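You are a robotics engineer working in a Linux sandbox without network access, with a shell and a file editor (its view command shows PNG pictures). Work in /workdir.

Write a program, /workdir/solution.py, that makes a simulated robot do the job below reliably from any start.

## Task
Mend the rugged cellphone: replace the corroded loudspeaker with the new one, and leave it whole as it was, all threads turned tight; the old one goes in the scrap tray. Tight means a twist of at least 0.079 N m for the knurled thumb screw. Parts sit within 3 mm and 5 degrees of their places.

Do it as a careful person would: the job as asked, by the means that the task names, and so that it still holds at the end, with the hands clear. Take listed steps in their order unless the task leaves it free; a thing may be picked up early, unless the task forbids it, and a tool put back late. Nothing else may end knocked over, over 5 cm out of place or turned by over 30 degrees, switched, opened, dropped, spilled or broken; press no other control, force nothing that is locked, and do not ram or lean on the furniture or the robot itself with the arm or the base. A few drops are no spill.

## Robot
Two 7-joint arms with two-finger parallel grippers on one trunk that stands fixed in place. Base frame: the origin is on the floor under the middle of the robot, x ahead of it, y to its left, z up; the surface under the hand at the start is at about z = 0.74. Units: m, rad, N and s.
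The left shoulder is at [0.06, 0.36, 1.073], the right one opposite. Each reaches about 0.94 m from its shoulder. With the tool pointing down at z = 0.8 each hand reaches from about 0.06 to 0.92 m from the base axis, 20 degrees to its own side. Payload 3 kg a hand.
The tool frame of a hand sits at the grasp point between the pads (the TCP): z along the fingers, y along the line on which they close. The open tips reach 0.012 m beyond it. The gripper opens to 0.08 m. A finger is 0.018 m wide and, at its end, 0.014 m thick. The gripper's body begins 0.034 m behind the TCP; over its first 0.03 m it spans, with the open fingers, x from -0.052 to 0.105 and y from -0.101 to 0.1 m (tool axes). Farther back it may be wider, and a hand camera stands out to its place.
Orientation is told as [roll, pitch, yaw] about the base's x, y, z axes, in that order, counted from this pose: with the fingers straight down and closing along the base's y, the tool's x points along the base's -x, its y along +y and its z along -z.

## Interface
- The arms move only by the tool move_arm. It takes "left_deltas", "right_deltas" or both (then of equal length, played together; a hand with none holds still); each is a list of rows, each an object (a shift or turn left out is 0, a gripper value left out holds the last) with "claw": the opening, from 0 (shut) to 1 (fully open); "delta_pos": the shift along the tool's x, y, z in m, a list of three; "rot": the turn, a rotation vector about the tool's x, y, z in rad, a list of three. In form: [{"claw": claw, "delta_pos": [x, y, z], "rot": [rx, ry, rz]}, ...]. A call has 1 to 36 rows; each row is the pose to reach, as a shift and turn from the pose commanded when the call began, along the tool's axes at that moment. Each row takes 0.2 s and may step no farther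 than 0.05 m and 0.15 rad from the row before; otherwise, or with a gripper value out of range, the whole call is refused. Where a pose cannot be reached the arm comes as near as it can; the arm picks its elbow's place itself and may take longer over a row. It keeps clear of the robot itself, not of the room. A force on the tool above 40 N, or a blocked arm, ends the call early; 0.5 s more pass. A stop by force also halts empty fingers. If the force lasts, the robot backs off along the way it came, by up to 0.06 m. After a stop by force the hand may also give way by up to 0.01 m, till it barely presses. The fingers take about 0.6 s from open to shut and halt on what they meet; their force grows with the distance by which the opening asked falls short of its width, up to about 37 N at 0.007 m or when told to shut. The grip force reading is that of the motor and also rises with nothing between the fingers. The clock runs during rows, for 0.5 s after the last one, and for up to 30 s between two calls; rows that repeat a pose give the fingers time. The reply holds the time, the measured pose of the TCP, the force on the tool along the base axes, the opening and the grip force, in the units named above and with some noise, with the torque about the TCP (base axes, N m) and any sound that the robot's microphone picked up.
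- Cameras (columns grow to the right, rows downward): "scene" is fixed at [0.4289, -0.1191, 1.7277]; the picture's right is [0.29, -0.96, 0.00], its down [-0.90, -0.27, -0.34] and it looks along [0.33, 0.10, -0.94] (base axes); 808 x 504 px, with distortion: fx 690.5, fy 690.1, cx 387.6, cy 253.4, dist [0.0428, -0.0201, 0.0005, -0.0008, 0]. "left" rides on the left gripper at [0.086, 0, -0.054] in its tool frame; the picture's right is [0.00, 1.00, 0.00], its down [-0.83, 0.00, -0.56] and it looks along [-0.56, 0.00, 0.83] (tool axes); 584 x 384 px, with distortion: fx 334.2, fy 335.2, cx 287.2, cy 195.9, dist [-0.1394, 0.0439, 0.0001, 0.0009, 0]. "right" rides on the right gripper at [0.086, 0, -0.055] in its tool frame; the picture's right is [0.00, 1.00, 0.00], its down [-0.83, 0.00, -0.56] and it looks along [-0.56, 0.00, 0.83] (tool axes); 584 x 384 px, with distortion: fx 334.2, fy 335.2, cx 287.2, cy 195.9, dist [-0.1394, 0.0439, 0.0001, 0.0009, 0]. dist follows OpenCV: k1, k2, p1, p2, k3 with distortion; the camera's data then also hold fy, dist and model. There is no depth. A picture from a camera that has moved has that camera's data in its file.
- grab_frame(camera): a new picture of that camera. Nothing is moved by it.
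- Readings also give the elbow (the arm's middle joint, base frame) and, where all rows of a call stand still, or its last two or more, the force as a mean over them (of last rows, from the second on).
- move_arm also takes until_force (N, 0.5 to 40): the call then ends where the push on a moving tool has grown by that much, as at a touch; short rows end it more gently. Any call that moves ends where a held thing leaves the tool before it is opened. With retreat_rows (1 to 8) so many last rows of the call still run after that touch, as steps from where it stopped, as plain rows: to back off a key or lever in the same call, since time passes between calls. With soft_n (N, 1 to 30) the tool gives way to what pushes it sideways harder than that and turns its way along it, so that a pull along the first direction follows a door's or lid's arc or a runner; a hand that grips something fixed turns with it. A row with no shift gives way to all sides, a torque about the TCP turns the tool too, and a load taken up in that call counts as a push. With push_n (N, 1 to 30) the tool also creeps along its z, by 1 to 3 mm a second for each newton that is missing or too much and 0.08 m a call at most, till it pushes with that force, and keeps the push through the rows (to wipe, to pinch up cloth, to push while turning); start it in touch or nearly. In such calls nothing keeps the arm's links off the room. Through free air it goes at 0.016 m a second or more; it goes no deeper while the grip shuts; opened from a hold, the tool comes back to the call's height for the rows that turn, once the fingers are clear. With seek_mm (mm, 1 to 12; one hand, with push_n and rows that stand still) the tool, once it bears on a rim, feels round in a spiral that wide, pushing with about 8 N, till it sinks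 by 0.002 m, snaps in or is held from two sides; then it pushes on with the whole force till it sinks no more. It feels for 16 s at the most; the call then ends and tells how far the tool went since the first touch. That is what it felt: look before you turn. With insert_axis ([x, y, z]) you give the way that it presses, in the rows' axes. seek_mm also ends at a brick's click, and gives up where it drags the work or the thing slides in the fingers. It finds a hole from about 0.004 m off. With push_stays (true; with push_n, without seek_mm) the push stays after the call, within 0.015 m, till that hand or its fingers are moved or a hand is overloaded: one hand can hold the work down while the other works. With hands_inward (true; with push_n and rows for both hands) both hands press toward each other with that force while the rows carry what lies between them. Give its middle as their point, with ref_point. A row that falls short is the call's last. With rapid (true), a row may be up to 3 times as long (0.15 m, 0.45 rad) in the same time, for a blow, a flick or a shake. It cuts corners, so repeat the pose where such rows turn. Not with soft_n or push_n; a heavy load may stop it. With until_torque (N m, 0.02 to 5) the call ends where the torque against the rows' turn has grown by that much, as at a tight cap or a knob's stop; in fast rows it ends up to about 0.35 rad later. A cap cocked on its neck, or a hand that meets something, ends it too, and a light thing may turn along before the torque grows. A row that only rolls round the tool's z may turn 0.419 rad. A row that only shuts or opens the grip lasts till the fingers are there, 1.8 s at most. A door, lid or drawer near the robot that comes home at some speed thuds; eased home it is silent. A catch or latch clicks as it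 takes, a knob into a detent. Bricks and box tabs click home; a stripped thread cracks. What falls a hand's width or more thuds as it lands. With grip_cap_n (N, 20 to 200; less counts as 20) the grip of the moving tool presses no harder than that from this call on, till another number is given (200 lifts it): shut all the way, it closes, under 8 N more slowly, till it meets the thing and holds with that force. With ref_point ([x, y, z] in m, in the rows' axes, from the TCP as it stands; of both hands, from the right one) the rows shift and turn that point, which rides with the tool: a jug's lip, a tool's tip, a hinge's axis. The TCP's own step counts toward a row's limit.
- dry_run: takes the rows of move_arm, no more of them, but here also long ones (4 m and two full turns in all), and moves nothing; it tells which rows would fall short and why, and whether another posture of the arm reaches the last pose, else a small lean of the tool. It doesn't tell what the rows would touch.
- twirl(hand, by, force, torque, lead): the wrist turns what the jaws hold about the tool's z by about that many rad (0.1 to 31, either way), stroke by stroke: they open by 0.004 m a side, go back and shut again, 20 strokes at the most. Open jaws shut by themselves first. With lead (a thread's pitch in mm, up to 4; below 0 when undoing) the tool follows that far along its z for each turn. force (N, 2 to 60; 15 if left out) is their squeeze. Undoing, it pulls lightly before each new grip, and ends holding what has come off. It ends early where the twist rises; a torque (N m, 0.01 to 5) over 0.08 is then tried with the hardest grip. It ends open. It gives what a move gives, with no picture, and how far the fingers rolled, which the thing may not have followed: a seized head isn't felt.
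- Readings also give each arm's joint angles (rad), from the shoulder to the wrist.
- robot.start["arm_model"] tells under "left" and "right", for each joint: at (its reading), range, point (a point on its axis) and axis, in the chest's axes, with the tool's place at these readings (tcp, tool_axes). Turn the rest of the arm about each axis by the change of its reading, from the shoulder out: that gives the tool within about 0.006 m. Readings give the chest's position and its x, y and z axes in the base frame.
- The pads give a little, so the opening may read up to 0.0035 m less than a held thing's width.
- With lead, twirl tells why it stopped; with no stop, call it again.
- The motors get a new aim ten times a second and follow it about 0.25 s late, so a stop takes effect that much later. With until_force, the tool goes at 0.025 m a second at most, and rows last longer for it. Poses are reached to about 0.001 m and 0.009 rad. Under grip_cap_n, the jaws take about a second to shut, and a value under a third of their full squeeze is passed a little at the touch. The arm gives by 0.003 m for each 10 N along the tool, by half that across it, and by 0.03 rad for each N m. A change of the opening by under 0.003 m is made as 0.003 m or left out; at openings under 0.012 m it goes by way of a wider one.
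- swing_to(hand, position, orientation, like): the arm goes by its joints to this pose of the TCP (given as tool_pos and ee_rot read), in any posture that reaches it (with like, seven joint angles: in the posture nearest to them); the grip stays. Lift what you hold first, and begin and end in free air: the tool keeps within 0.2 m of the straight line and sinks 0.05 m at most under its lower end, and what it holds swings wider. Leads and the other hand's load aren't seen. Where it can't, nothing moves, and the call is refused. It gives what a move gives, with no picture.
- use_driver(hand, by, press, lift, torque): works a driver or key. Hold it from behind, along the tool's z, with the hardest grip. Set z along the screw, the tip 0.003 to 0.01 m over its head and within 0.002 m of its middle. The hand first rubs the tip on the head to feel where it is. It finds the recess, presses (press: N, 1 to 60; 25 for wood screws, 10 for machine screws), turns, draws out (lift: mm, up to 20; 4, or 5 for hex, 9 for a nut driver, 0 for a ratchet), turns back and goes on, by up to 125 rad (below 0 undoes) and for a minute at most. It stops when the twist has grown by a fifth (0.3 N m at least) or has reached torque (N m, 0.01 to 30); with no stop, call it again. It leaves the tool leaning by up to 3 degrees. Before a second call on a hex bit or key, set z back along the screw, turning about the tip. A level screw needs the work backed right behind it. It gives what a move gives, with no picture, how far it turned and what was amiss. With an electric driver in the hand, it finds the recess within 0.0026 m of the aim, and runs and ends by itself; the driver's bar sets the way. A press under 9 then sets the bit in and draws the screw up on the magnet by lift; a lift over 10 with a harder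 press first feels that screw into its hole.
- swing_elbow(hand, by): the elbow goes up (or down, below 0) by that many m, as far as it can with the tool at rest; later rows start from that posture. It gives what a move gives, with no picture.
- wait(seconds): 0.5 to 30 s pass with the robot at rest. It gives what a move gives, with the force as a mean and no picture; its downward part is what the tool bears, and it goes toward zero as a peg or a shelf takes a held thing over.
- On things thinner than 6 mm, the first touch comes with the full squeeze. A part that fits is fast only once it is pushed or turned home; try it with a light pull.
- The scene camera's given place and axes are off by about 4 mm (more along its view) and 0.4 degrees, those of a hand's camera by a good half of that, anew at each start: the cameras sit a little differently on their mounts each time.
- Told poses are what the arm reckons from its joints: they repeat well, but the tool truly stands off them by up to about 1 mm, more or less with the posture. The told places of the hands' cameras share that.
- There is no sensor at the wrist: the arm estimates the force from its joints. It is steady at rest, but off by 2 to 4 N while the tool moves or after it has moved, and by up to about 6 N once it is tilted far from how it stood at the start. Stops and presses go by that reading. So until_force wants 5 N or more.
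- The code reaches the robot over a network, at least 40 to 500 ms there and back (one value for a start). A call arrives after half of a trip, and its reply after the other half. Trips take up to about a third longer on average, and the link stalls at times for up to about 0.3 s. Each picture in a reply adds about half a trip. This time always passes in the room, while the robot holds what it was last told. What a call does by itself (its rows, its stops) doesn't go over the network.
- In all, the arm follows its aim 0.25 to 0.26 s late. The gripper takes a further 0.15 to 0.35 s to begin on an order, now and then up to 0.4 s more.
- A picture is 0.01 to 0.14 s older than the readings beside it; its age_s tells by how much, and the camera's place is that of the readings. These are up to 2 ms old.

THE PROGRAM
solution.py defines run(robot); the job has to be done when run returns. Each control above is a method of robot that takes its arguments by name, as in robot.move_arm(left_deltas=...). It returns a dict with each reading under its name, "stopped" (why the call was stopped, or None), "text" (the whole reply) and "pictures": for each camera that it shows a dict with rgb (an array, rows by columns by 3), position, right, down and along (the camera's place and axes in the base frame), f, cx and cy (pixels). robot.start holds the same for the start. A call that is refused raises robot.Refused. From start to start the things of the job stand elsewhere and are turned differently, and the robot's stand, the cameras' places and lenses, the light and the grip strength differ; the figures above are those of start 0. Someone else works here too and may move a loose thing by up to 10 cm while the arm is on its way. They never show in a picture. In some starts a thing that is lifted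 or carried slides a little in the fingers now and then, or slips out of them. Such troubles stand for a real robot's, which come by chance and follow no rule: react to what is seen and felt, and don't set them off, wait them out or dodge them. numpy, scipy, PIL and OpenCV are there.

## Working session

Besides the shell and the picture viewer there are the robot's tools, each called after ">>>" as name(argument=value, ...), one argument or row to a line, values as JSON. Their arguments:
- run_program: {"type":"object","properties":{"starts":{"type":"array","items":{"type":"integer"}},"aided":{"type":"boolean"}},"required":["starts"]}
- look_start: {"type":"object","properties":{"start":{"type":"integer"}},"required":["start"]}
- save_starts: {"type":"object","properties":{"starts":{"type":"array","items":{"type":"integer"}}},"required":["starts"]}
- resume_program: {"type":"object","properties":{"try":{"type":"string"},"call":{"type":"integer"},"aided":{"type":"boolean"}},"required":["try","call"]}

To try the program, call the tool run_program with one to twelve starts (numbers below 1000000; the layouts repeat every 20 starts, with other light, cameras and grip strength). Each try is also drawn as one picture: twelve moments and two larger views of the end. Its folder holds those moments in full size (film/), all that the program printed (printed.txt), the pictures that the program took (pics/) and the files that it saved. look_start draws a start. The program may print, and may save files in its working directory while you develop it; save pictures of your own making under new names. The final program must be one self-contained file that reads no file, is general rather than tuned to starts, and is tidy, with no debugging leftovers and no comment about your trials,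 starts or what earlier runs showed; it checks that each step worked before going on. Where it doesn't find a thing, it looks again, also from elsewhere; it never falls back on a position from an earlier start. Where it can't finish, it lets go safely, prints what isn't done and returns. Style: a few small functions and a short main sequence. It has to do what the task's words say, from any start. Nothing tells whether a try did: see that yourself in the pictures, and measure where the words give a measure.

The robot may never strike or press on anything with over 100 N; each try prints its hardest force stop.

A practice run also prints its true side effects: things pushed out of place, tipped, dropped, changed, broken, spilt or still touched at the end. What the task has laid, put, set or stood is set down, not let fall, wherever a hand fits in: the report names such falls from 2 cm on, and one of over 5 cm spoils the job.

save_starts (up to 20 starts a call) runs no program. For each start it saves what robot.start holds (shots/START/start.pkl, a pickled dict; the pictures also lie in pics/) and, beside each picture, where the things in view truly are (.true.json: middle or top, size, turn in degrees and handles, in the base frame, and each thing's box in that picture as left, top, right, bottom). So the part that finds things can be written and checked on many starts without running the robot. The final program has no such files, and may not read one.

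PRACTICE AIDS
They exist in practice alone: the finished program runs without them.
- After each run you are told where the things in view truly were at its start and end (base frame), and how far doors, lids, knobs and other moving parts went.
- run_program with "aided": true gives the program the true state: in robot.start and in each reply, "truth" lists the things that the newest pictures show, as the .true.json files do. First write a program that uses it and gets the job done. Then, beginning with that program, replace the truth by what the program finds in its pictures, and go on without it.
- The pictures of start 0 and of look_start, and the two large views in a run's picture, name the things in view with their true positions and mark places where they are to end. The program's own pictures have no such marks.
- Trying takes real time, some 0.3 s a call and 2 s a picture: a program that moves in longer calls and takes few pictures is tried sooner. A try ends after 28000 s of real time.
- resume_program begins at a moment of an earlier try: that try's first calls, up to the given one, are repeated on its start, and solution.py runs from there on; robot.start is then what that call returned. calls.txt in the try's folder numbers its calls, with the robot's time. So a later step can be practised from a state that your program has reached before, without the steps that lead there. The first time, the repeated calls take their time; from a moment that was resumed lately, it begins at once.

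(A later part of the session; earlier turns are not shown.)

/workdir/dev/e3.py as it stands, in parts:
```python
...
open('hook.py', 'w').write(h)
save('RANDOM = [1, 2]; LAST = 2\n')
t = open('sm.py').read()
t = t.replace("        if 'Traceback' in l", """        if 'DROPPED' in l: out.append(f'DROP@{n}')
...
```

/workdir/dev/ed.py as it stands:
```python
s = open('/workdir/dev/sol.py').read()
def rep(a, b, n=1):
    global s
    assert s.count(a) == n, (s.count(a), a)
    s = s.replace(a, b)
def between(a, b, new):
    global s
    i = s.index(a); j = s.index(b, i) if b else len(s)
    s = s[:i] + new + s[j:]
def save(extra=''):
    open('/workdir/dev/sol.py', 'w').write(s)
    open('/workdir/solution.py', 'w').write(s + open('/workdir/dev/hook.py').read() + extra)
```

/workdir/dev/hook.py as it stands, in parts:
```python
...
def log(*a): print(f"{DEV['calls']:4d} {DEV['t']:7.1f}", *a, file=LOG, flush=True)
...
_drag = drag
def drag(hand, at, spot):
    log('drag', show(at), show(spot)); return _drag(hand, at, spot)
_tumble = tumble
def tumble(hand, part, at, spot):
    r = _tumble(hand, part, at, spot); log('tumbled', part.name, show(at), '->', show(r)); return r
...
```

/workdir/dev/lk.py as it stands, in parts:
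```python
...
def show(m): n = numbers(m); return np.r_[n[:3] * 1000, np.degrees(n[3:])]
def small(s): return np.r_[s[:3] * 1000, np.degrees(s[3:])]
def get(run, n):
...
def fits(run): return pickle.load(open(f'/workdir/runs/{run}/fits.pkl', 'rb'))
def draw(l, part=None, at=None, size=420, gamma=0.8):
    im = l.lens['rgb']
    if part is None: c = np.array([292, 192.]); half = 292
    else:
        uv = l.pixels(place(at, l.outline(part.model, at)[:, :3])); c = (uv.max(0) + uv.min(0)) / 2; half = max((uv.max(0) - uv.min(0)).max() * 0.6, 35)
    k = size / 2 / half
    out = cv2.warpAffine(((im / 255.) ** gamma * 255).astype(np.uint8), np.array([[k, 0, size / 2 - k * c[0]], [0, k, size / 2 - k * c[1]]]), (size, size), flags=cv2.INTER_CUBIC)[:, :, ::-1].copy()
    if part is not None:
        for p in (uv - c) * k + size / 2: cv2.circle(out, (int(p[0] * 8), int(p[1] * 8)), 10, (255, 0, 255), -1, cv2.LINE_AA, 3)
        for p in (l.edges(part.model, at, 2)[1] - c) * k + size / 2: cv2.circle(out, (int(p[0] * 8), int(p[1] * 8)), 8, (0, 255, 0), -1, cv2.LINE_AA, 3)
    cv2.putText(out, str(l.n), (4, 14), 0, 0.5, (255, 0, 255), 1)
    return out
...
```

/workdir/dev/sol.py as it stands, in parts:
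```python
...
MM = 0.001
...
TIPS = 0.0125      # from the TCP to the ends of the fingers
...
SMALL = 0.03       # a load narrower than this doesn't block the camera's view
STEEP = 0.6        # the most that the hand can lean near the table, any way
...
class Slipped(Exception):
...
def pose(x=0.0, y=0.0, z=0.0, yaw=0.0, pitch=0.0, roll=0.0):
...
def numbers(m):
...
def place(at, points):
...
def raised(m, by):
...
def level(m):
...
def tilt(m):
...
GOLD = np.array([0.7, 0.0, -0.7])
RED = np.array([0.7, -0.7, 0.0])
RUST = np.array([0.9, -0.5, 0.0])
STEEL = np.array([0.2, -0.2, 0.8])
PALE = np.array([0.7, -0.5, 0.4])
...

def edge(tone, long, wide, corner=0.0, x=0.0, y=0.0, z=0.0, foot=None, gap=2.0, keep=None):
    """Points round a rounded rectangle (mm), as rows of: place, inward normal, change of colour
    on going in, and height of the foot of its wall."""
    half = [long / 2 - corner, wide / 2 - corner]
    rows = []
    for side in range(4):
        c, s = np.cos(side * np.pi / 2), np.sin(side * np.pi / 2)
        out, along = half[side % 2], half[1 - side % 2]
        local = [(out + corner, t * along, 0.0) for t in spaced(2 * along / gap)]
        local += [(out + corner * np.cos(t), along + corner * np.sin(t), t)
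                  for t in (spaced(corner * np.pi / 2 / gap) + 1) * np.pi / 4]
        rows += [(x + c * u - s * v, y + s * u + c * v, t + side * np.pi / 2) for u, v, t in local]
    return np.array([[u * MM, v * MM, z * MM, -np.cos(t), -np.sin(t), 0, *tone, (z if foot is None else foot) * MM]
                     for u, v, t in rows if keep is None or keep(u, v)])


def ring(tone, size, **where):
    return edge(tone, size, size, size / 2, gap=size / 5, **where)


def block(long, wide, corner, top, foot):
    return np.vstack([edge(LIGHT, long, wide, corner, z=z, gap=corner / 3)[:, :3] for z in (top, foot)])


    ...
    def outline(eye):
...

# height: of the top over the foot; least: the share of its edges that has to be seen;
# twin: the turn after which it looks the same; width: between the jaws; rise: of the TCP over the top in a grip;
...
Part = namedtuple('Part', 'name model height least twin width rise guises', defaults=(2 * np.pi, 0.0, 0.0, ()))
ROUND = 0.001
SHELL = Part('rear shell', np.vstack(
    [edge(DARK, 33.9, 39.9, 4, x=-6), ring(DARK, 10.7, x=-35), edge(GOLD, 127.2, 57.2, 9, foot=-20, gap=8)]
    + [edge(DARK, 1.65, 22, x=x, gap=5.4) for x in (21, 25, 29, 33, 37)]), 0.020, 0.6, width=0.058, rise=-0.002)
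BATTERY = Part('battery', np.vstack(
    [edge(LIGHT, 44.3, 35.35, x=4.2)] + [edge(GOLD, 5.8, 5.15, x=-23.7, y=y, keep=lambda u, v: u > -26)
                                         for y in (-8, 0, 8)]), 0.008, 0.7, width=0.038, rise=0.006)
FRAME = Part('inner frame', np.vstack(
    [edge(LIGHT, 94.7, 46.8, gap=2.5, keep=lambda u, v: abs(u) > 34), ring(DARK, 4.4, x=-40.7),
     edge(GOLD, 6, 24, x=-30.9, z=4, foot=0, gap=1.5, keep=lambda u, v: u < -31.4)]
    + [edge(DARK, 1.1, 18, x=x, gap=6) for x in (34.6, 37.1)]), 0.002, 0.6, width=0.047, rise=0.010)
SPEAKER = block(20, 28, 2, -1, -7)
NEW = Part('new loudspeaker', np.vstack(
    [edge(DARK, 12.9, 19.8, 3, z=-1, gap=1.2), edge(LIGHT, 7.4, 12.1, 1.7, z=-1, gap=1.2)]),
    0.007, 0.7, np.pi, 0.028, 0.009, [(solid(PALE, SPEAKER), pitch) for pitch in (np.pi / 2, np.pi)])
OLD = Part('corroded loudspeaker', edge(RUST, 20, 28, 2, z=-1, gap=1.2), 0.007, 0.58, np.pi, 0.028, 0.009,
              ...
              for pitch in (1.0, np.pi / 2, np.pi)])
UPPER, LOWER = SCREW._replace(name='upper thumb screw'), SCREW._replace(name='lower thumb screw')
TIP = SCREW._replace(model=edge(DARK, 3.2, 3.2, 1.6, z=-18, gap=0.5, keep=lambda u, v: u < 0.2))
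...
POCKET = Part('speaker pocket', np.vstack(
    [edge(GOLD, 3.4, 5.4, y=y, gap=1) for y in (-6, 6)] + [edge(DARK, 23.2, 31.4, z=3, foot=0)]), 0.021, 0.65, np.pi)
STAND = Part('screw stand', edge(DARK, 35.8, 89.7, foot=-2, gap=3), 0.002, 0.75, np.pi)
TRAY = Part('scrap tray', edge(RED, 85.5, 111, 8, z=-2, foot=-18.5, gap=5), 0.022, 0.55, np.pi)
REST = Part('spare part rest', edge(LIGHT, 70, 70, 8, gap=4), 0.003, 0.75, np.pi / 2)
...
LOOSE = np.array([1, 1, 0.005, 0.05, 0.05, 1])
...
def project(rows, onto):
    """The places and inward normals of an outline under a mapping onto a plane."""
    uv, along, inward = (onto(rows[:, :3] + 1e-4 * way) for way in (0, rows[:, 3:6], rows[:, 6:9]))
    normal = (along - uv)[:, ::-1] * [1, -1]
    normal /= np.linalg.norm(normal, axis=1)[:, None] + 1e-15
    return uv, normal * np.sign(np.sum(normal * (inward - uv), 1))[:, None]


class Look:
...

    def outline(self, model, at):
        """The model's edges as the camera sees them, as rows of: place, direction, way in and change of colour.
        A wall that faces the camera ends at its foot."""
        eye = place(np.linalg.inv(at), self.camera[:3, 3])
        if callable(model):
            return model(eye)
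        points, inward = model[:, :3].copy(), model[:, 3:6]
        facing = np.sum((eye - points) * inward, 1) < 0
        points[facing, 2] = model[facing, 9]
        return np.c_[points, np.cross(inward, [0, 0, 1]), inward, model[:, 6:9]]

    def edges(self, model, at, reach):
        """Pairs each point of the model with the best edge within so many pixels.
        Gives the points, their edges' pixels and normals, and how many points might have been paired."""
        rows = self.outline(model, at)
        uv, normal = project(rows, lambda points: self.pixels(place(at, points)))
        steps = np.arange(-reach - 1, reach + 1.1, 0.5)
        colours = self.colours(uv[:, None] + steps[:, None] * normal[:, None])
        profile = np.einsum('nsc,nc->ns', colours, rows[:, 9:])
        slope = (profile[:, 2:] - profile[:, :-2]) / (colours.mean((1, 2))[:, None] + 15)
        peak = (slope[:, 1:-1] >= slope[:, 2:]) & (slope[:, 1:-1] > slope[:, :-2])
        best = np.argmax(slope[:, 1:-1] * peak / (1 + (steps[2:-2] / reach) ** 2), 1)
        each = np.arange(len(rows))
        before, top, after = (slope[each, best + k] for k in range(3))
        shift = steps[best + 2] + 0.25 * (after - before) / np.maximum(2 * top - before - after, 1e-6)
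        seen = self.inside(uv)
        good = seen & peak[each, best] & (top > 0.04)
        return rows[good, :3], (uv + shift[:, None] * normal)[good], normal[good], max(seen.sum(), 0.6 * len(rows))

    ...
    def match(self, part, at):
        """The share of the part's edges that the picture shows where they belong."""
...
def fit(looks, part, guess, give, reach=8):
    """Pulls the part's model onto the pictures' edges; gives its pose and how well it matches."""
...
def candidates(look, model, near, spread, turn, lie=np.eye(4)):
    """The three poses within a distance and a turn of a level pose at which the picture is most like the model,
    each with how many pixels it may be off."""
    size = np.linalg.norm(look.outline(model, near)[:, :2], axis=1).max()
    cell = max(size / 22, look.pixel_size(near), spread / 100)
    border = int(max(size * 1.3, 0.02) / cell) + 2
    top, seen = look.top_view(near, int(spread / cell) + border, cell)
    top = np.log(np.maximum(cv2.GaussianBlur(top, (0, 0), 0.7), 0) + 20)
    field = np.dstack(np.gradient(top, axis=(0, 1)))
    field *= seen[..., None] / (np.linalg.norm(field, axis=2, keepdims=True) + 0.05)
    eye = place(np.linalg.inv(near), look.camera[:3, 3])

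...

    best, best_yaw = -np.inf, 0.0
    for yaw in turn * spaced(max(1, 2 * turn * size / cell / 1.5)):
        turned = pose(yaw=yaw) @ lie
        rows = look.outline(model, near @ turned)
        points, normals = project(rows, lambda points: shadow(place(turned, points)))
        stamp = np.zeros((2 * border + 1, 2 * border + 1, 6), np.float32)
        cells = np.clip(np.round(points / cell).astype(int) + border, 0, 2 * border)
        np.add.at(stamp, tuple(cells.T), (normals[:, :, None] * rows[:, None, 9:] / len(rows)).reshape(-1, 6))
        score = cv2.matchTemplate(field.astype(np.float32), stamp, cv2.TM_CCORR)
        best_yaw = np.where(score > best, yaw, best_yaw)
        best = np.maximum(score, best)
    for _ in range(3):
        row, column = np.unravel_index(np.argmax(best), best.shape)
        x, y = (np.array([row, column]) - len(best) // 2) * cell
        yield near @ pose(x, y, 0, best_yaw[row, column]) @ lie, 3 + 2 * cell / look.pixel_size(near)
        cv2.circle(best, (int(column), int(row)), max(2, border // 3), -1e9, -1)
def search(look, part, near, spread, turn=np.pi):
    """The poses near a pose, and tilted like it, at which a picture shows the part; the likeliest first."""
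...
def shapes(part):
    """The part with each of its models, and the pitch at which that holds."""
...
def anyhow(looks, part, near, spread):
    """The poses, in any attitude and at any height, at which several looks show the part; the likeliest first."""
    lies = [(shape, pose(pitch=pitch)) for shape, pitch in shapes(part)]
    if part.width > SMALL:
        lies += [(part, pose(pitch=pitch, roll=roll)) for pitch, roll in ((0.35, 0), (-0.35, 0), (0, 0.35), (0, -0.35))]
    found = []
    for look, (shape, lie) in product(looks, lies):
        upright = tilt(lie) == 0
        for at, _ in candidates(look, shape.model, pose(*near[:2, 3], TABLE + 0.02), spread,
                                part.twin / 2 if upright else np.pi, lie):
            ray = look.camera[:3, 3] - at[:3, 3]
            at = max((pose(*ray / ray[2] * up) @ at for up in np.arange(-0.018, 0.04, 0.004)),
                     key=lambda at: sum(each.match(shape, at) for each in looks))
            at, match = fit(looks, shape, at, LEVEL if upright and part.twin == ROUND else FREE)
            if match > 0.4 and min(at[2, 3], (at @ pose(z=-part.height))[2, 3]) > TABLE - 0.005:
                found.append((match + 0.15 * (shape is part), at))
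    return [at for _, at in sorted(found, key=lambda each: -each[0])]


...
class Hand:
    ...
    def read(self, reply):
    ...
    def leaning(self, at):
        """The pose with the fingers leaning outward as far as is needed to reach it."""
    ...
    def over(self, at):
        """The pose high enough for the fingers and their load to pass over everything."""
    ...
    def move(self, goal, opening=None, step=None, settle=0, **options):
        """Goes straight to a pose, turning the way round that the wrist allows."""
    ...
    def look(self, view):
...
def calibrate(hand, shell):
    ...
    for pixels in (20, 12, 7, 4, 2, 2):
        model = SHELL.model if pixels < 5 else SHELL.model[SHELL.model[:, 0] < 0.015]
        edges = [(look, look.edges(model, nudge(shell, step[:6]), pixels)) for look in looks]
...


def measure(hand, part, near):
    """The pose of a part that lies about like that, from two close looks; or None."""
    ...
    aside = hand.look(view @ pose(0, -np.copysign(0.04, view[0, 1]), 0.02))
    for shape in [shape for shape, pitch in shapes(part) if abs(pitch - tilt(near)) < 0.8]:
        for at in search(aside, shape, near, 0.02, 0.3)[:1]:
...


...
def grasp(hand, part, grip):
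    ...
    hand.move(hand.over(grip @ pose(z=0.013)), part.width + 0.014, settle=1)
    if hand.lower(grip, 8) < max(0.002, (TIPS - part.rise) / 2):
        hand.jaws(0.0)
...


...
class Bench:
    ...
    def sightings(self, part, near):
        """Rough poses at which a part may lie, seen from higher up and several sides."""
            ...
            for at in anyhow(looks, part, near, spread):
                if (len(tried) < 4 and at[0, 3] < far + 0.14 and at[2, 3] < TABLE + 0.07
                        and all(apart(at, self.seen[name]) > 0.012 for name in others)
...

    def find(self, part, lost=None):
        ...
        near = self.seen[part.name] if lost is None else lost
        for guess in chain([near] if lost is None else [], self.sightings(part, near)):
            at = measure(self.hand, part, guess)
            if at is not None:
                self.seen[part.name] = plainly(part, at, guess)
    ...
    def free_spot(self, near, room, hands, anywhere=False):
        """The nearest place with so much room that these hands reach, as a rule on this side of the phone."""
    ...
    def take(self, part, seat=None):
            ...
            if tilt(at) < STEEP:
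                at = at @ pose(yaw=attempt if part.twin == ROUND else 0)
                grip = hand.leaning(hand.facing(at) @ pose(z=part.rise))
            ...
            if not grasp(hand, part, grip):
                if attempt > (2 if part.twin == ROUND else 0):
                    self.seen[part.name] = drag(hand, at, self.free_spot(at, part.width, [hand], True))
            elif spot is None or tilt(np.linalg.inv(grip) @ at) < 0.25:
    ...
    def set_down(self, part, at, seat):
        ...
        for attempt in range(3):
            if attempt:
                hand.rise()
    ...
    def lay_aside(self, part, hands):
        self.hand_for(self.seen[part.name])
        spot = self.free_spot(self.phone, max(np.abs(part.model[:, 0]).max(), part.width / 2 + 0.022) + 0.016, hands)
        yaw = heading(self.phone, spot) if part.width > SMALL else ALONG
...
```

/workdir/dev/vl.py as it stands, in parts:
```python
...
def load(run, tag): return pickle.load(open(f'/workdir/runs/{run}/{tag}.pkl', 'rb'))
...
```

View /workdir/dev/a.png

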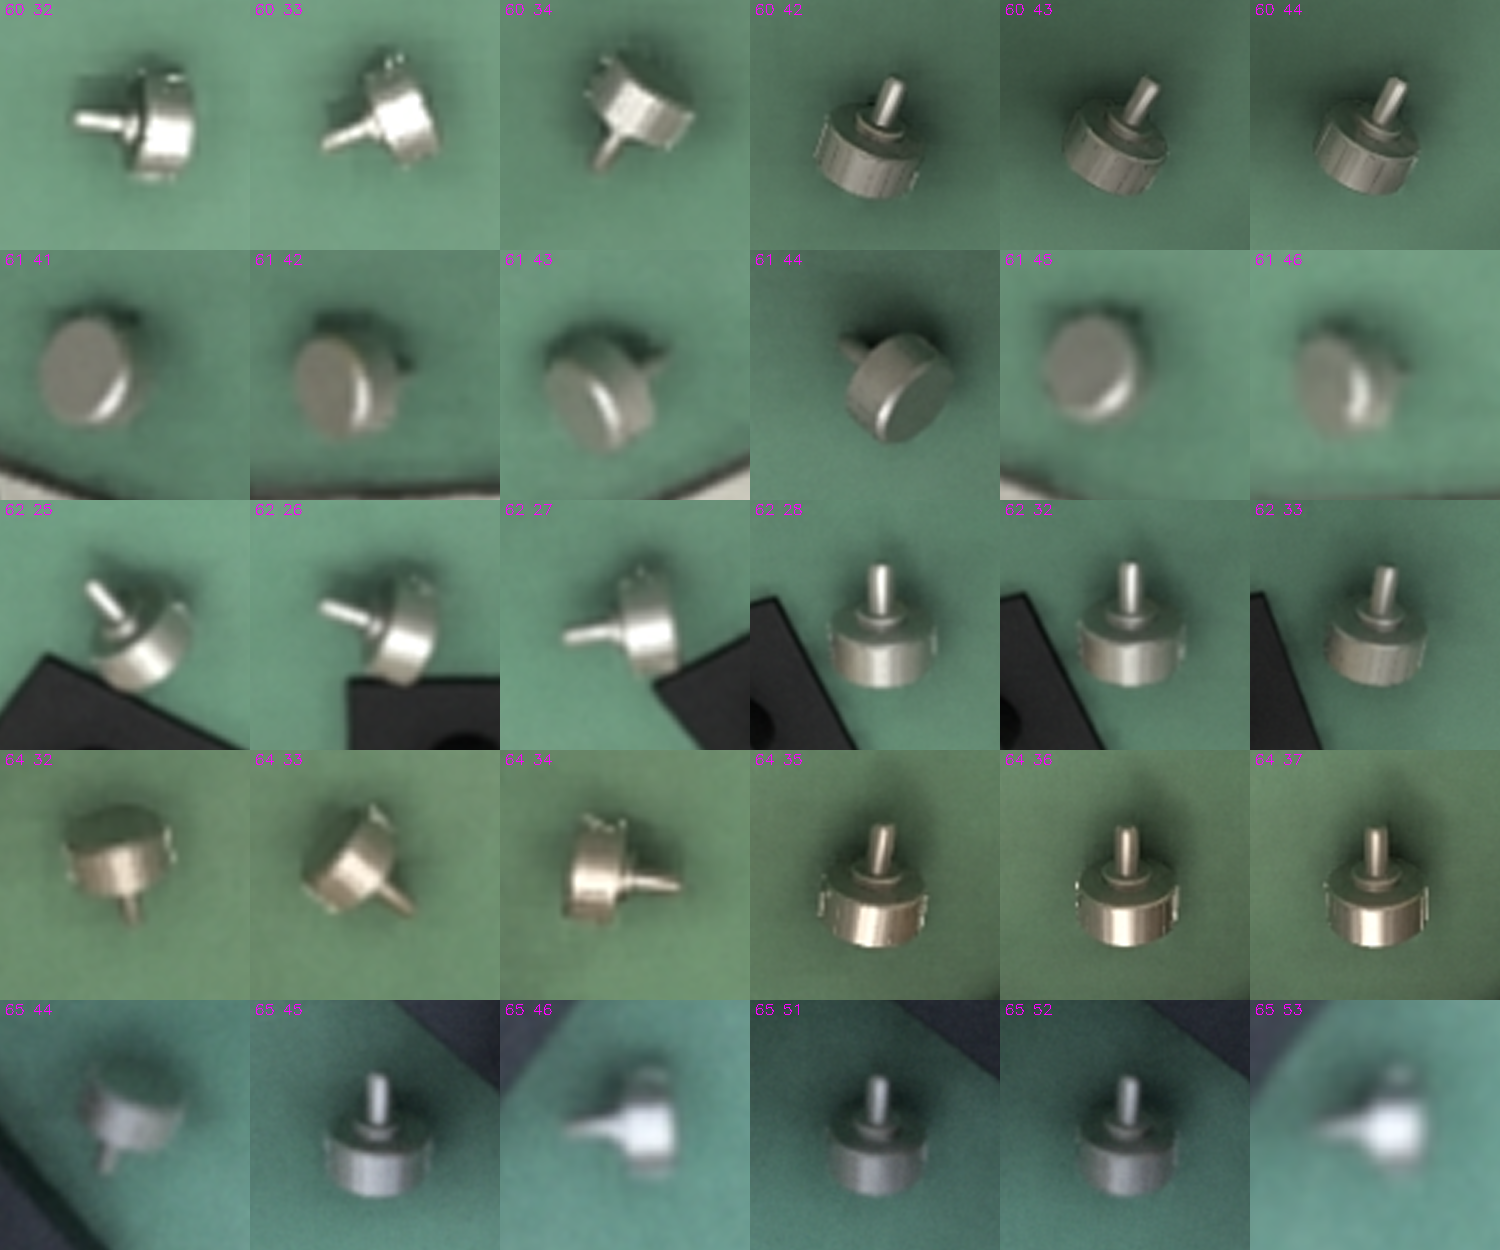

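```bash
cd /workdir/dev; cat > e4.py <<'E'
from ed import *
rep('''    """Points round a rounded rectangle (mm), as rows of: place, inward normal, change of colour
    on going in, and height of the foot of its wall."""''', '''    """Points round a rounded rectangle (mm). For each, five vectors: its place, the edge's direction,
    the way in, the change of colour on going in, and the way to the foot of its wall."""''')
between("    return np.array([[u * MM", "def ring(", '''    return np.array([[(u * MM, v * MM, z * MM), (-np.sin(t), np.cos(t), 0), (-np.cos(t), -np.sin(t), 0), tone,
                      (0, 0, wall * MM)] for u, v, t in rows if keep is None or keep(u, v)])


''')
rep("z=0.0, foot=None, gap", "z=0.0, wall=0.0, gap")
between("def block(", "# height: of the top", '''def flank(model, x, z):
    """A model drawn on the side of a part that is up when it has pitched over, round that point (mm)."""
    turned = model @ pose(pitch=np.pi / 2)[:3, :3]
    turned[:, 0] += x * MM, 0, z * MM
    turned[:, 3] = model[:, 3]
    return turned


def knurl(up):
    """The two rims of a lying screw's head, as far down as its band shines."""
    rims = [edge(PALE, 16.2, 16.2, 8.1, z=z, gap=1.2, keep=lambda u, v: u < -up) for z in (-0.5, -7.5)]
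    rims[0][:, 2], rims[1][:, 2] = (0, 0, -1), (0, 0, 1)
    return np.vstack(rims)


''')
rep("9, foot=-20, gap=8)", "9, wall=-20, gap=8)")
rep("z=4, foot=0, gap", "z=4, wall=-4, gap")
rep("z=3, foot=0)", "z=3, wall=-3)")
rep("89.7, foot=-2,", "89.7, wall=-2,")
rep("z=-2, foot=-18.5,", "z=-2, wall=-16.5,")
rep("SPEAKER = block(20, 28, 2, -1, -7)\n", "")
between("    0.007, 0.7, np.pi, 0.028, 0.009, [(solid", "UPPER, LOWER", '''    0.007, 0.7, np.pi, 0.028, 0.009, [(flank(edge(PALE, 6, 28, 0.5, wall=-19, gap=1.2), -10, -4), np.pi / 2),
                                      (edge(PALE, 20, 28, 2, z=-7, wall=6, gap=1.2), np.pi)])
OLD = Part('corroded loudspeaker', edge(RUST, 20, 28, 2, z=-1, gap=1.2), 0.007, 0.58, np.pi, 0.028, 0.009,
           [(edge(tone, 20, 28, 2, z=-1, wall=-6, gap=1.2), 0.0) for tone in (-RED, RUST)]
           + [(flank(edge(tone, 6, 28, 0.5, wall=-19, gap=1.2), -10, -4), np.pi / 2) for tone in (-RED, RUST)])
SHANK = flank(edge(PALE, 10, 2.7, 0.8, gap=1.2, keep=lambda u, v: u < 3), -0.8, -13)
SCREW = Part('thumb screw', ring(STEEL, 16.2, z=-0.6), 0.018, 0.7, ROUND, 0.016, 0.0035,
             [(knurl(3.5), 1.0), (np.vstack([knurl(4), SHANK]), np.pi / 2), (ring(STEEL, 16.2, z=-7.5), np.pi)])
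''')
between("    def outline(self", "    def edges(", '''    def outline(self, model, at):
        """The model as the camera sees it: a wall that faces the camera ends at its foot."""
        eye, model = place(np.linalg.inv(at), self.camera[:3, 3]), model.copy()
        facing = np.sum((eye - model[:, 0]) * model[:, 2], 1) < 0
        model[facing, 0] += model[facing, 4]
        return model

''')
rep("onto(rows[:, :3] + 1e-4 * way) for way in (0, rows[:, 3:6], rows[:, 6:9]))", "onto(rows[:, 0] + 1e-4 * way) for way in (0, rows[:, 1], rows[:, 2]))")
rep("colours, rows[:, 9:])", "colours, rows[:, 3])")
rep("return rows[good, :3],", "return rows[good, 0],")
rep("np.linalg.norm(look.outline(model, near)[:, :2], axis=1).max()", "np.linalg.norm(model[:, 0], axis=1).max()")
rep("rows[:, None, 9:] /", "rows[:, None, 3] /")
rep("SHELL.model[SHELL.model[:, 0] < 0.015]", "SHELL.model[SHELL.model[:, 0, 0] < 0.015]")
rep("np.abs(part.model[:, 0]).max()", "np.abs(part.model[:, 0, 0]).max()")
rep("max(0.002, (TIPS - part.rise) / 2)", "max(0.002, TIPS - part.rise - 0.0035)")
rep("pose(yaw=attempt if part.twin == ROUND else 0)", "pose(yaw=attempt % 2 * np.pi / 2 if part.twin == ROUND else 0)")
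rep("if attempt > (2 if part.twin == ROUND else 0):", "if attempt:")
save()
t = open('lk.py').read().replace("l.outline(part.model, at)[:, :3]", "l.outline(part.model, at)[:, 0]"); open('lk.py', 'w').write(t)
E
python e4.py; cat > t12.py <<'E'
from lk import *
import glob, time
from multiprocessing import Pool
jobs = []
PARTS = {p.name: p for p in (SHELL, BATTERY, FRAME, NEW, OLD, SCREW)}
for d in sorted(glob.glob('/workdir/runs/025_start*')):
    for k, x in enumerate(pickle.load(open(d + '/drops.pkl', 'rb'))):
        if x['true'] and any(a in x['part'] for a in sys.argv[1:]) and (x['true'][4] > 30 or 'all' in sys.argv): jobs.append((d.split('/')[-1], PARTS[x['part']], x['looks'][:3], x['true']))
if 'screw' in sys.argv:
    jobs += [('032_start60', SCREW, (32,33,34), (685,232,748,0,90)), ('032_start61', SCREW, (41,42,43), (801,180,746,0,57)), ('032_start61', SCREW, (45,46,47), (801,180,746,0,57)), ('032_start62', SCREW, (25,26,27), (601,170,748,0,90)), ('032_start62', SCREW, (29,30,31), (601,170,748,0,90)), ('032_start64', SCREW, (32,33,34), (591,240,748,0,90)), ('032_start65', SCREW, (46,47,48), (673,167,748,0,90)), ('032_start65', SCREW, (53,54,55), (673,167,748,0,90))]
def one(job):
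    cv2.setNumThreads(1)
    run, part, ns, tr = job; looks = [get(run, n) for n in ns]; t = time.time(); tr = np.array(tr)
    found = anyhow(looks, part, pose(tr[0] / 1000 - 0.03, tr[1] / 1000 - 0.02), 0.11)
    c = lambda a: place(a, np.array([0, 0, -part.height / 2])) * 1000 - tr[:3]
    m = lambda a: max(np.mean([l.match(s, a) for l in looks]) for s, p in shapes(part) if abs(p - tilt(a)) < 0.8 or p == 0 and part.width > SMALL)
    far = [a for a in found]
    ok = [i for i, a in enumerate(far) if np.linalg.norm(c(a)) < 6]; bad = [a for a in far if np.linalg.norm(c(a)) > 12]
    f = lambda a: f'{m(a):.2f} t{np.degrees(tilt(a)):3.0f} {np.round(c(a)).astype(int)}'
    return f"{run[:3]}_{run[-2:]} {ns[0]} {part.name[:3]} true t{tr[4]:3.0f} z{tr[2]:.0f} | " + (f'#{ok[0]} ' + f(far[ok[0]]) if ok else '-') + ' | other ' + (f(bad[0]) if bad else '-') + f' {time.time() - t:.0f}s'
if __name__ == '__main__':
    for r in Pool(2).imap(one, jobs): print(r, flush=True)
E
export OMP_NUM_THREADS=1 OPENBLAS_NUM_THREADS=1; timeout 500 python t12.py screw loudsp
```

```text
025_60 31 thu true t 90 z748 | #3 0.91 t 92 [ 0 -1  0] | other 1.00 t178 [-32 -18   1] 5s
025_61 57 cor true t 90 z754 | #0 0.86 t 92 [ 0 -1  0] | other 0.85 t 77 [-17   7  -6] 7s
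025_61 62 new true t180 z743 | - | other 0.83 t  5 [-5 82 16] 5s
025_62 23 thu true t 93 z760 | #0 0.92 t 92 [-1  0  0] | other 0.50 t 73 [-42 -39 -18] 5s
025_62 31 thu true t 93 z760 | #3 0.64 t 84 [-1  1 -2] | other 0.71 t  0 [  -1 -138   30] 5s
025_63 31 thu true t180 z790 | #3 0.92 t178 [ 1 -1  0] | other 0.65 t 96 [-18 -34 -17] 5s
025_63 57 cor true t180 z747 | #0 0.92 t  3 [0 0 2] | other 0.50 t 21 [ 67 -21  13] 7s
025_64 31 thu true t 90 z748 | #0 0.94 t 91 [-1 -1  0] | other 0.69 t  0 [-31 -26   0] 5s
025_65 23 thu true t 57 z746 | #0 0.78 t 62 [-1  0  0] | other 0.48 t149 [-101  -31    5] 5s
025_65 31 thu true t 90 z751 | #0 0.88 t 92 [0 0 0] | other 0.74 t 66 [-11 -88  -5] 5s
025_65 57 cor true t163 z748 | - | other 0.69 t125 [ 41 -70   6] 7s
025_66 23 thu true t 90 z748 | #0 0.95 t 89 [ 0 -1  0] | other 0.54 t158 [-35 -98  36] 5s
025_66 31 thu true t 90 z748 | #1 0.92 t 89 [ 0 -1  0] | other 0.92 t176 [ 80 -64   1] 5s
025_67 23 thu true t180 z749 | #0 0.96 t174 [-1  0  1] | other 0.47 t 62 [-92 -99  -4] 5s
025_67 62 new true t180 z748 | - | other 0.46 t  4 [-22 -34  -2] 5s
025_75 23 thu true t 43 z747 | #5 0.43 t 86 [3 0 5] | other 0.56 t 54 [ 85 -36  -7] 5s
025_75 31 thu true t 43 z747 | #0 0.56 t156 [4 1 3] | other 0.45 t 81 [-102 -111    0] 5s
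025_76 57 cor true t150 z757 | - | other 0.64 t  9 [60 31  8] 7s
025_76 62 new true t 42 z753 | #1 0.80 t 19 [-2  0  1] | other 0.83 t  6 [32 31  6] 5s
025_77 31 thu true t 90 z751 | #3 0.77 t 96 [1 0 0] | other 0.81 t  0 [ -44 -102   -1] 5s
025_78 23 thu true t 90 z748 | #0 0.99 t 92 [ 1 -1 -1] | other 0.49 t 78 [-67 -59  -2] 5s
025_78 31 thu true t 90 z748 | #2 0.88 t 89 [ 1  0 -1] | other 0.90 t 94 [-119  -78   -2] 5s
032_60 32 thu true t 90 z748 | #0 0.95 t 87 [ 0  0 -1] | other - 5s
032_61 41 thu true t 57 z746 | - | other 0.54 t160 [ 93 -54  16] 5s
032_61 45 thu true t 57 z746 | - | other 0.61 t 47 [ 38 -39  -5] 5s
032_62 25 thu true t 90 z748 | #0 0.89 t 90 [-1 -1 -1] | other 0.49 t 69 [-98 -82  24] 5s
032_62 29 thu true t 90 z748 | #0 0.93 t 89 [ 0 -1  0] | other 0.54 t153 [-85 -85   4] 5s
032_64 32 thu true t 90 z748 | #0 0.88 t 95 [ 1  1 -1] | other 0.60 t  0 [ 20 -99  19] 5s
032_65 46 thu true t 90 z748 | #0 0.90 t 94 [ 1 -1 -1] | other 0.46 t  0 [-56 -33  -3] 5s
032_65 53 thu true t 90 z748 | #1 0.80 t 87 [ 1  0 -1] | other 0.60 t146 [-55 -32   3] 4s
```

```bash
cd /workdir/dev; cat > e5.py <<'E'
from ed import *
rep("for tone in (-RED, RUST)]", "for tone in (-RED, GOLD)]", 2)
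rep("flank(edge(PALE, 6, 28", "flank(edge(STEEL, 6, 28")
rep("(edge(PALE, 20, 28, 2, z=-7", "(edge(STEEL, 20, 28, 2, z=-7")
rep("[(knurl(3.5), 1.0), (np.vstack([knurl(4), SHANK]), np.pi / 2), (ring(STEEL, 16.2, z=-7.5), np.pi)])",
    "[(knurl(3.5), 1.0), (ring(PALE, 16.2, z=-0.5, wall=-7), 1.0), (np.vstack([knurl(4), SHANK]), np.pi / 2),\n              (ring(STEEL, 16.2, z=-7.5), np.pi)])")
rep("gap=size / 5,", "gap=min(size / 5, 2),")
save()
E
python e5.py; export OMP_NUM_THREADS=1 OPENBLAS_NUM_THREADS=1; timeout 500 python t12.py screw loudsp | grep -v "thu true t 9"
python - <<'E'
from lk import *
for run,ns,p in (('032_start60',(42,43),(685,232,748)),('032_start61',(44,44),(801,180,746)),('032_start62',(32,33),(601,170,748)),('032_start64',(35,36),(591,240,748)),('032_start65',(51,52),(673,167,748))):
    looks=[get(run,n) for n in ns]; yaw=numbers(looks[1].hand)[3]
    pitch=1.0 if p[2]==746 else np.pi/2
    near=pose(*np.array(p)/1000,np.radians(172) if pitch==1.0 else yaw,pitch)@pose(z=0.009)
    for s,pp in shapes(SCREW):
        if abs(pp-pitch)<0.8:
            r=search(looks[0],s,near,0.02,0.3)[:1]
            for at in r:
                at,m=fit(looks,s,at,LOOSE); print(run,round(pp,1),len(s.model),show(at),round(m,2),small(np.r_[place(at,np.array([0,0,-0.009]))-np.array(p)/1000,0,0,0])[:3])
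E
```

```text
025_61 57 cor true t 90 z754 | #0 0.86 t 92 [ 0 -1  0] | other 0.85 t 77 [-16  -7  -5] 8s
025_61 62 new true t180 z743 | #7 0.73 t166 [ 0 -1  3] | other 0.83 t  5 [-5 82 16] 5s
025_63 31 thu true t180 z790 | #3 0.94 t178 [ 1 -1  0] | other 0.65 t 96 [-18 -34 -17] 6s
025_63 57 cor true t180 z747 | #0 0.92 t  3 [0 0 2] | other 0.50 t 21 [ 67 -21  13] 8s
025_65 23 thu true t 57 z746 | #0 0.78 t 62 [-1  0  0] | other 0.50 t 55 [-107  -51    4] 7s
025_65 57 cor true t163 z748 | #6 0.59 t 22 [-2  0  3] | other 0.48 t  9 [ 24 -60  13] 8s
025_67 23 thu true t180 z749 | #0 0.96 t174 [-1  0  1] | other 0.47 t 62 [-92 -99  -4] 7s
025_67 62 new true t180 z748 | - | other 0.46 t  4 [-22 -34  -2] 6s
025_75 23 thu true t 43 z747 | #0 0.90 t 41 [ 1  0 -1] | other 0.56 t 54 [ 85 -36  -7] 7s
025_75 31 thu true t 43 z747 | #0 0.58 t158 [5 1 2] | other 0.45 t 81 [-102 -111    0] 7s
025_76 57 cor true t150 z757 | - | other 0.64 t  9 [60 31  8] 9s
025_76 62 new true t 42 z753 | #1 0.80 t 19 [-2  0  1] | other 0.83 t  6 [32 31  6] 6s
032_61 41 thu true t 57 z746 | #1 0.60 t 57 [-1 -1  1] | other 0.51 t162 [ 92 -54  17] 8s
032_61 45 thu true t 57 z746 | - | other 0.53 t  0 [-142  -99   27] 7s
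032_start62 1.0 32 [601.88 177.06 747.56  73.33  87.01   0.07] 0.66 [-1.70 -1.55 -0.91]
032_start62 1.6 43 [601.67 177.62 747.06  71.69  86.25   0.20] 0.62 [-2.16 -0.90 -1.53]
032_start64 1.0 32 [ 586.25  232.61  747.16 -134.33   89.55    0.02] 0.19 [ 1.54 -0.96 -0.91]
032_start64 1.6 43 [ 584.94  233.94  747.79 -132.99   88.92    0.00] 0.74 [ 0.08  0.53 -0.38]
032_start65 1.0 32 [670.19 169.94 754.26 127.34  88.94   0.01] 0.34 [ 2.64 -4.22  6.09]
032_start65 1.6 43 [670.16 169.38 754.54 127.26  88.23  -0.01] 0.6 [ 2.61 -4.78  6.26]
```

```bash
cd /workdir/dev; cat > e6.py <<'E'
from ed import *
rep("    for shape in [shape for shape, pitch in shapes(part) if abs(pitch - tilt(near)) < 0.8]:", "    for shape in [shape for shape, pitch in shapes(part) if pitch == 0]:")
rep("if match > 0.4 and min(", "if match > 0.55 and min(")
rep('''chain([near] if lost is None else [], self.sightings(part, near)):
            at = measure(self.hand, part, guess)
''', '''chain([near] if lost is None and tilt(near) < STEEP else [], self.sightings(part, near)):
            at = measure(self.hand, part, guess) if tilt(guess) < STEEP else guess
''')
rep("at[0, 3] < far + 0.14 and", "at[0, 3] < far + 0.145 and")
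rep('''def drag(hand, at, spot):
    """Draws a part to a free spot with the shut fingers on its top; gives its pose then."""
    hand.move(hand.over(hand.leaning(hand.facing(level(at @ pose(z=-0.004))) @ pose(z=0.04))), 0.0, settle=3)
''', '''def drag(hand, part, at, spot):
    """Draws a part toward a free spot with the shut fingers on its top; gives its pose then."""
    top = pose(*place(at, np.array([0, 0, -0.004])), 0.0 if part.twin == ROUND else numbers(hand.facing(at))[3])
    hand.move(hand.over(hand.leaning(raised(top, 0.04))), 0.0, settle=3)
''')
rep("drag(hand, at, self.free_spot(at, part.width, [hand], True))", "drag(hand, part, at, self.free_spot(at, part.width + 0.015, [hand], True))")
h = open('hook.py').read()
h = h.replace("def drag(hand, at, spot):\n    log('drag', show(at), show(spot)); return _drag(hand, at, spot)", "def drag(hand, part, at, spot):\n    log('drag', show(at), show(spot)); return _drag(hand, part, at, spot)")
open('hook.py', 'w').write(h)
save('RANDOM = [1, 2]; LAST = 2\n')
E
python e6.py; python - <<'E'
from lk import *
import glob
for d in sorted(glob.glob('/workdir/runs/026_start*'))[:8]:
    run=d.split('/')[-1]
    for f in fits(run):
        if f['part']=='speaker pocket' and f['kind']=='LOOSE':
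            looks=[get(run,n) for n in f['looks']]; out=[]
            for dz in (0,0.003,0.007):
                for at in search(looks[0],NEW,raised(f['at'],dz),0.02,0.3)[:1]:
                    at,m=fit(looks,NEW,at,LOOSE); out.append((round(m,2),round(at[2,3]*1000)))
            print(run,out); break
E
```

```text
026_start11 [(np.float64(0.44), 760), (np.float64(0.46), 768)]
026_start48 [(np.float64(0.39), 765), (np.float64(0.43), 764), (np.float64(0.48), 764)]
026_start49 [(np.float64(0.54), 763), (np.float64(0.52), 763), (np.float64(0.46), 764)]
026_start53 [(np.float64(0.48), 762), (np.float64(0.47), 762), (np.float64(0.44), 763)]
026_start55 [(np.float64(0.39), 760)]
026_start56 [(np.float64(0.47), 762), (np.float64(0.48), 763), (np.float64(0.45), 764)]
```

>>> run_program(
  starts=[60,61,62,64,65,66],
  aided=true,
)

```text
start 60: the program ran to its end; ended at 899 s after 273 calls; force stops 0; side effects: none; picture: runs/033_start60/film.png
truly, at the start (base frame, m): new loudspeaker middle [0.803, -0.219, 0.755], turned -98.0 degrees; yellow rear shell middle [0.708, 0.01, 0.771], turned -90.0 degrees; knurled thumb screw middle [0.708, 0.065, 0.782], turned -90.0 degrees; knurled thumb screw middle [0.708, -0.045, 0.782], turned -90.0 degrees; scrap tray top [0.638, -0.23, 0.744], turned -90.0 degrees; scrap tray middle [0.638, -0.23, 0.751], turned -90.0 degrees; spare part rest middle [0.803, -0.219, 0.746], turned -98.0 degrees; screw stand middle [0.788, 0.21, 0.746], turned -90.0 degrees; rugged cellphone middle [0.708, 0.01, 0.766], turned -90.0 degrees
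truly, at the end (base frame, m): new loudspeaker middle [0.803, -0.219, 0.755], turned -98.0 degrees; yellow rear shell middle [0.711, 0.01, 0.775], turned -90.0 degrees; knurled thumb screw middle [0.655, 0.218, 0.746], turned 27.0 degrees; knurled thumb screw middle [0.709, -0.045, 0.786], turned -90.0 degrees; scrap tray top [0.638, -0.23, 0.744], turned -90.0 degrees; scrap tray middle [0.638, -0.23, 0.751], turned -90.0 degrees
Stopped, as the upper thumb screw cannot be gripped. Not done: take out the upper thumb screw; take out the lower thumb screw
calls 273 looks 77 t 898.8

start 61: the program ran to its end; ended at 902 s after 247 calls; force stops 0; side effects: none; picture: runs/033_start61/film.png
truly, at the start (base frame, m): new loudspeaker middle [0.687, -0.163, 0.755], turned -75.0 degrees; yellow rear shell middle [0.658, 0.11, 0.771], turned -90.0 degrees; knurled thumb screw middle [0.658, 0.165, 0.782], turned -90.0 degrees; knurled thumb screw middle [0.658, 0.055, 0.782], turned -90.0 degrees; scrap tray top [0.619, -0.053, 0.744], turned -173.0 degrees; spare part rest middle [0.687, -0.163, 0.746], turned -75.0 degrees; scrap tray middle [0.619, -0.053, 0.751], turned -173.0 degrees; rugged cellphone middle [0.658, 0.11, 0.766], turned -90.0 degrees; screw stand middle [0.738, 0.31, 0.746], turned -90.0 degrees; leaflet middle [0.943, 0.007, 0.873], turned -86.0 degrees
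truly, at the end (base frame, m): new loudspeaker middle [0.687, -0.163, 0.755], turned -75.0 degrees; yellow rear shell middle [0.658, 0.11, 0.771], turned -90.0 degrees; knurled thumb screw middle [0.719, 0.288, 0.753], turned -142.0 degrees; scrap tray top [0.619, -0.053, 0.744], turned -173.0 degrees; screw stand middle [0.718, 0.312, 0.746], turned -86.0 degrees; spare part rest middle [0.687, -0.163, 0.746], turned -75.0 degrees; module board middle [0.653, -0.675, 0.746], turned -90.0 degrees; rugged cellphone middle [0.658, 0.11, 0.766], turned -90.0 degrees
calls 247 looks 73 t 901.8

start 62: the program ran to its end; ended at 698 s after 254 calls; force stops 0; side effects: rugged body was pushed out of place; picture: runs/033_start62/film.png
truly, at the start (base frame, m): new loudspeaker middle [0.62, -0.175, 0.755], turned -82.0 degrees; yellow rear shell middle [0.558, 0.01, 0.771], turned -90.0 degrees; knurled thumb screw middle [0.558, 0.065, 0.782], turned -90.0 degrees; knurled thumb screw middle [0.558, -0.045, 0.782], turned -90.0 degrees; scrap tray top [0.488, -0.23, 0.744], turned -90.0 degrees; rugged cellphone middle [0.558, 0.01, 0.766], turned -90.0 degrees; leaflet middle [0.818, 0.089, 0.873], turned -79.0 degrees; screw stand middle [0.638, 0.21, 0.746], turned -90.0 degrees; scrap tray middle [0.488, -0.23, 0.751], turned -90.0 degrees; spare part rest middle [0.62, -0.175, 0.746], turned -82.0 degrees
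truly, at the end (base frame, m): new loudspeaker middle [0.62, -0.175, 0.755], turned -82.0 degrees; yellow rear shell middle [0.443, 0.346, 0.759], turned -93.0 degrees; knurled thumb screw middle [0.638, 0.234, 0.753], turned -55.0 degrees; knurled thumb screw middle [0.44, 0.291, 0.771], turned -88.0 degrees; scrap tray top [0.488, -0.23, 0.744], turned -90.0 degrees; rugged cellphone middle [0.443, 0.346, 0.754], turned -93.0 degrees; black thumb nut middle [0.453, 0.586, 0.753], turned -90.0 degrees; scrap tray middle [0.488, -0.23, 0.751], turned -90.0 degrees; red clamp bar middle [0.513, 0.67, 0.757], turned -90.0 degrees; screw stand middle [0.638, 0.21, 0.746], turned -90.0 degrees; spare part rest middle [0.62, -0.175, 0.746], turned -82.0 degrees; clamp rest middle [0.553, 0.67, 0.746], turned -90.0 degrees; pressure plate middle [0.643, 0.67, 0.757], turned -90.0 degrees
Stopped, as the screw stand is nowhere to be seen. Not done: take out the lower thumb screw
calls 254 looks 69 t 697.8

start 64: the program ran to its end; ended at 880 s after 285 calls; force stops 0; side effects: none; picture: runs/033_start64/film.png
truly, at the start (base frame, m): new loudspeaker middle [0.694, -0.059, 0.755], turned -105.0 degrees; yellow rear shell middle [0.608, 0.11, 0.771], turned -90.0 degrees; knurled thumb screw middle [0.608, 0.165, 0.782], turned -90.0 degrees; knurled thumb screw middle [0.608, 0.055, 0.782], turned -90.0 degrees; scrap tray top [0.538, -0.13, 0.744], turned -90.0 degrees; screw stand middle [0.688, 0.31, 0.746], turned -90.0 degrees; scrap tray middle [0.538, -0.13, 0.751], turned -90.0 degrees; rugged cellphone middle [0.608, 0.11, 0.766], turned -90.0 degrees; spare part rest middle [0.694, -0.059, 0.746], turned -105.0 degrees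; leaflet middle [0.897, 0.101, 0.873], turned -82.0 degrees
truly, at the end (base frame, m): new loudspeaker middle [0.694, -0.059, 0.755], turned -105.0 degrees; yellow rear shell middle [0.608, 0.11, 0.771], turned -90.0 degrees; knurled thumb screw middle [0.555, 0.34, 0.746], turned -68.0 degrees; knurled thumb screw middle [0.608, 0.055, 0.782], turned -90.0 degrees; scrap tray top [0.538, -0.13, 0.744], turned -90.0 degrees; screw stand middle [0.676, 0.309, 0.746], turned -97.0 degrees; scrap tray middle [0.538, -0.13, 0.751], turned -90.0 degrees; module board middle [0.603, -0.675, 0.746], turned -90.0 degrees; rugged cellphone middle [0.608, 0.11, 0.766], turned -90.0 degrees
Stopped, as the upper thumb screw cannot be gripped. Not done: take out the upper thumb screw; take out the lower thumb screw
calls 285 looks 80 t 880.1

start 65: the program ran to its end; ended at 1031 s after 329 calls; force stops 0; side effects: none; picture: runs/033_start65/film.png
truly, at the start (base frame, m): new loudspeaker middle [0.628, -0.072, 0.755], turned -86.0 degrees; yellow rear shell middle [0.658, 0.06, 0.771], turned -90.0 degrees; knurled thumb screw middle [0.658, 0.115, 0.782], turned -90.0 degrees; knurled thumb screw middle [0.658, 0.005, 0.782], turned -90.0 degrees; scrap tray top [0.588, -0.18, 0.744], turned -90.0 degrees; scrap tray middle [0.588, -0.18, 0.751], turned -90.0 degrees; screw stand middle [0.738, 0.26, 0.746], turned -90.0 degrees; spare part rest middle [0.628, -0.072, 0.746], turned -86.0 degrees; rugged cellphone middle [0.658, 0.06, 0.766], turned -90.0 degrees; leaflet middle [0.948, -0.068, 0.873], turned -86.0 degrees
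truly, at the end (base frame, m): new loudspeaker middle [0.628, -0.072, 0.755], turned -86.0 degrees; yellow rear shell middle [0.658, 0.06, 0.771], turned -90.0 degrees; knurled thumb screw middle [0.709, 0.234, 0.753], turned -115.0 degrees; knurled thumb screw middle [0.609, 0.262, 0.746], turned 0.0 degrees; scrap tray top [0.588, -0.18, 0.744], turned -90.0 degrees; scrap tray middle [0.588, -0.18, 0.751], turned -90.0 degrees; screw stand middle [0.713, 0.258, 0.746], turned -100.0 degrees
calls 329 looks 81 t 1030.6

start 66: the program ran to its end; ended at 1455 s after 415 calls; force stops 0; side effects: none; picture: runs/033_start66/film.png
truly, at the start (base frame, m): new loudspeaker middle [0.666, -0.048, 0.755], turned -55.0 degrees; yellow rear shell middle [0.608, 0.11, 0.771], turned -90.0 degrees; knurled thumb screw middle [0.608, 0.165, 0.782], turned -90.0 degrees; knurled thumb screw middle [0.608, 0.055, 0.782], turned -90.0 degrees; scrap tray top [0.538, -0.037, 0.744], turned 11.0 degrees; screw stand middle [0.688, 0.31, 0.746], turned -90.0 degrees; rugged cellphone middle [0.608, 0.11, 0.766], turned -90.0 degrees; spare part rest middle [0.666, -0.048, 0.746], turned -55.0 degrees; scrap tray middle [0.538, -0.037, 0.751], turned 11.0 degrees; leaflet middle [0.882, 0.107, 0.873], turned -94.0 degrees
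truly, at the end (base frame, m): new loudspeaker middle [0.666, -0.048, 0.755], turned -55.0 degrees; yellow rear shell middle [0.608, 0.11, 0.771], turned -90.0 degrees; knurled thumb screw middle [0.683, 0.34, 0.754], turned 117.0 degrees; knurled thumb screw middle [0.682, 0.292, 0.753], turned -163.0 degrees; scrap tray top [0.538, -0.037, 0.744], turned 11.0 degrees; screw stand middle [0.683, 0.316, 0.746], turned -90.0 degrees; module board middle [0.603, -0.675, 0.746], turned -90.0 degrees; rugged cellphone middle [0.608, 0.11, 0.766], turned -90.0 degrees
calls 415 looks 106 t 1455.3
```

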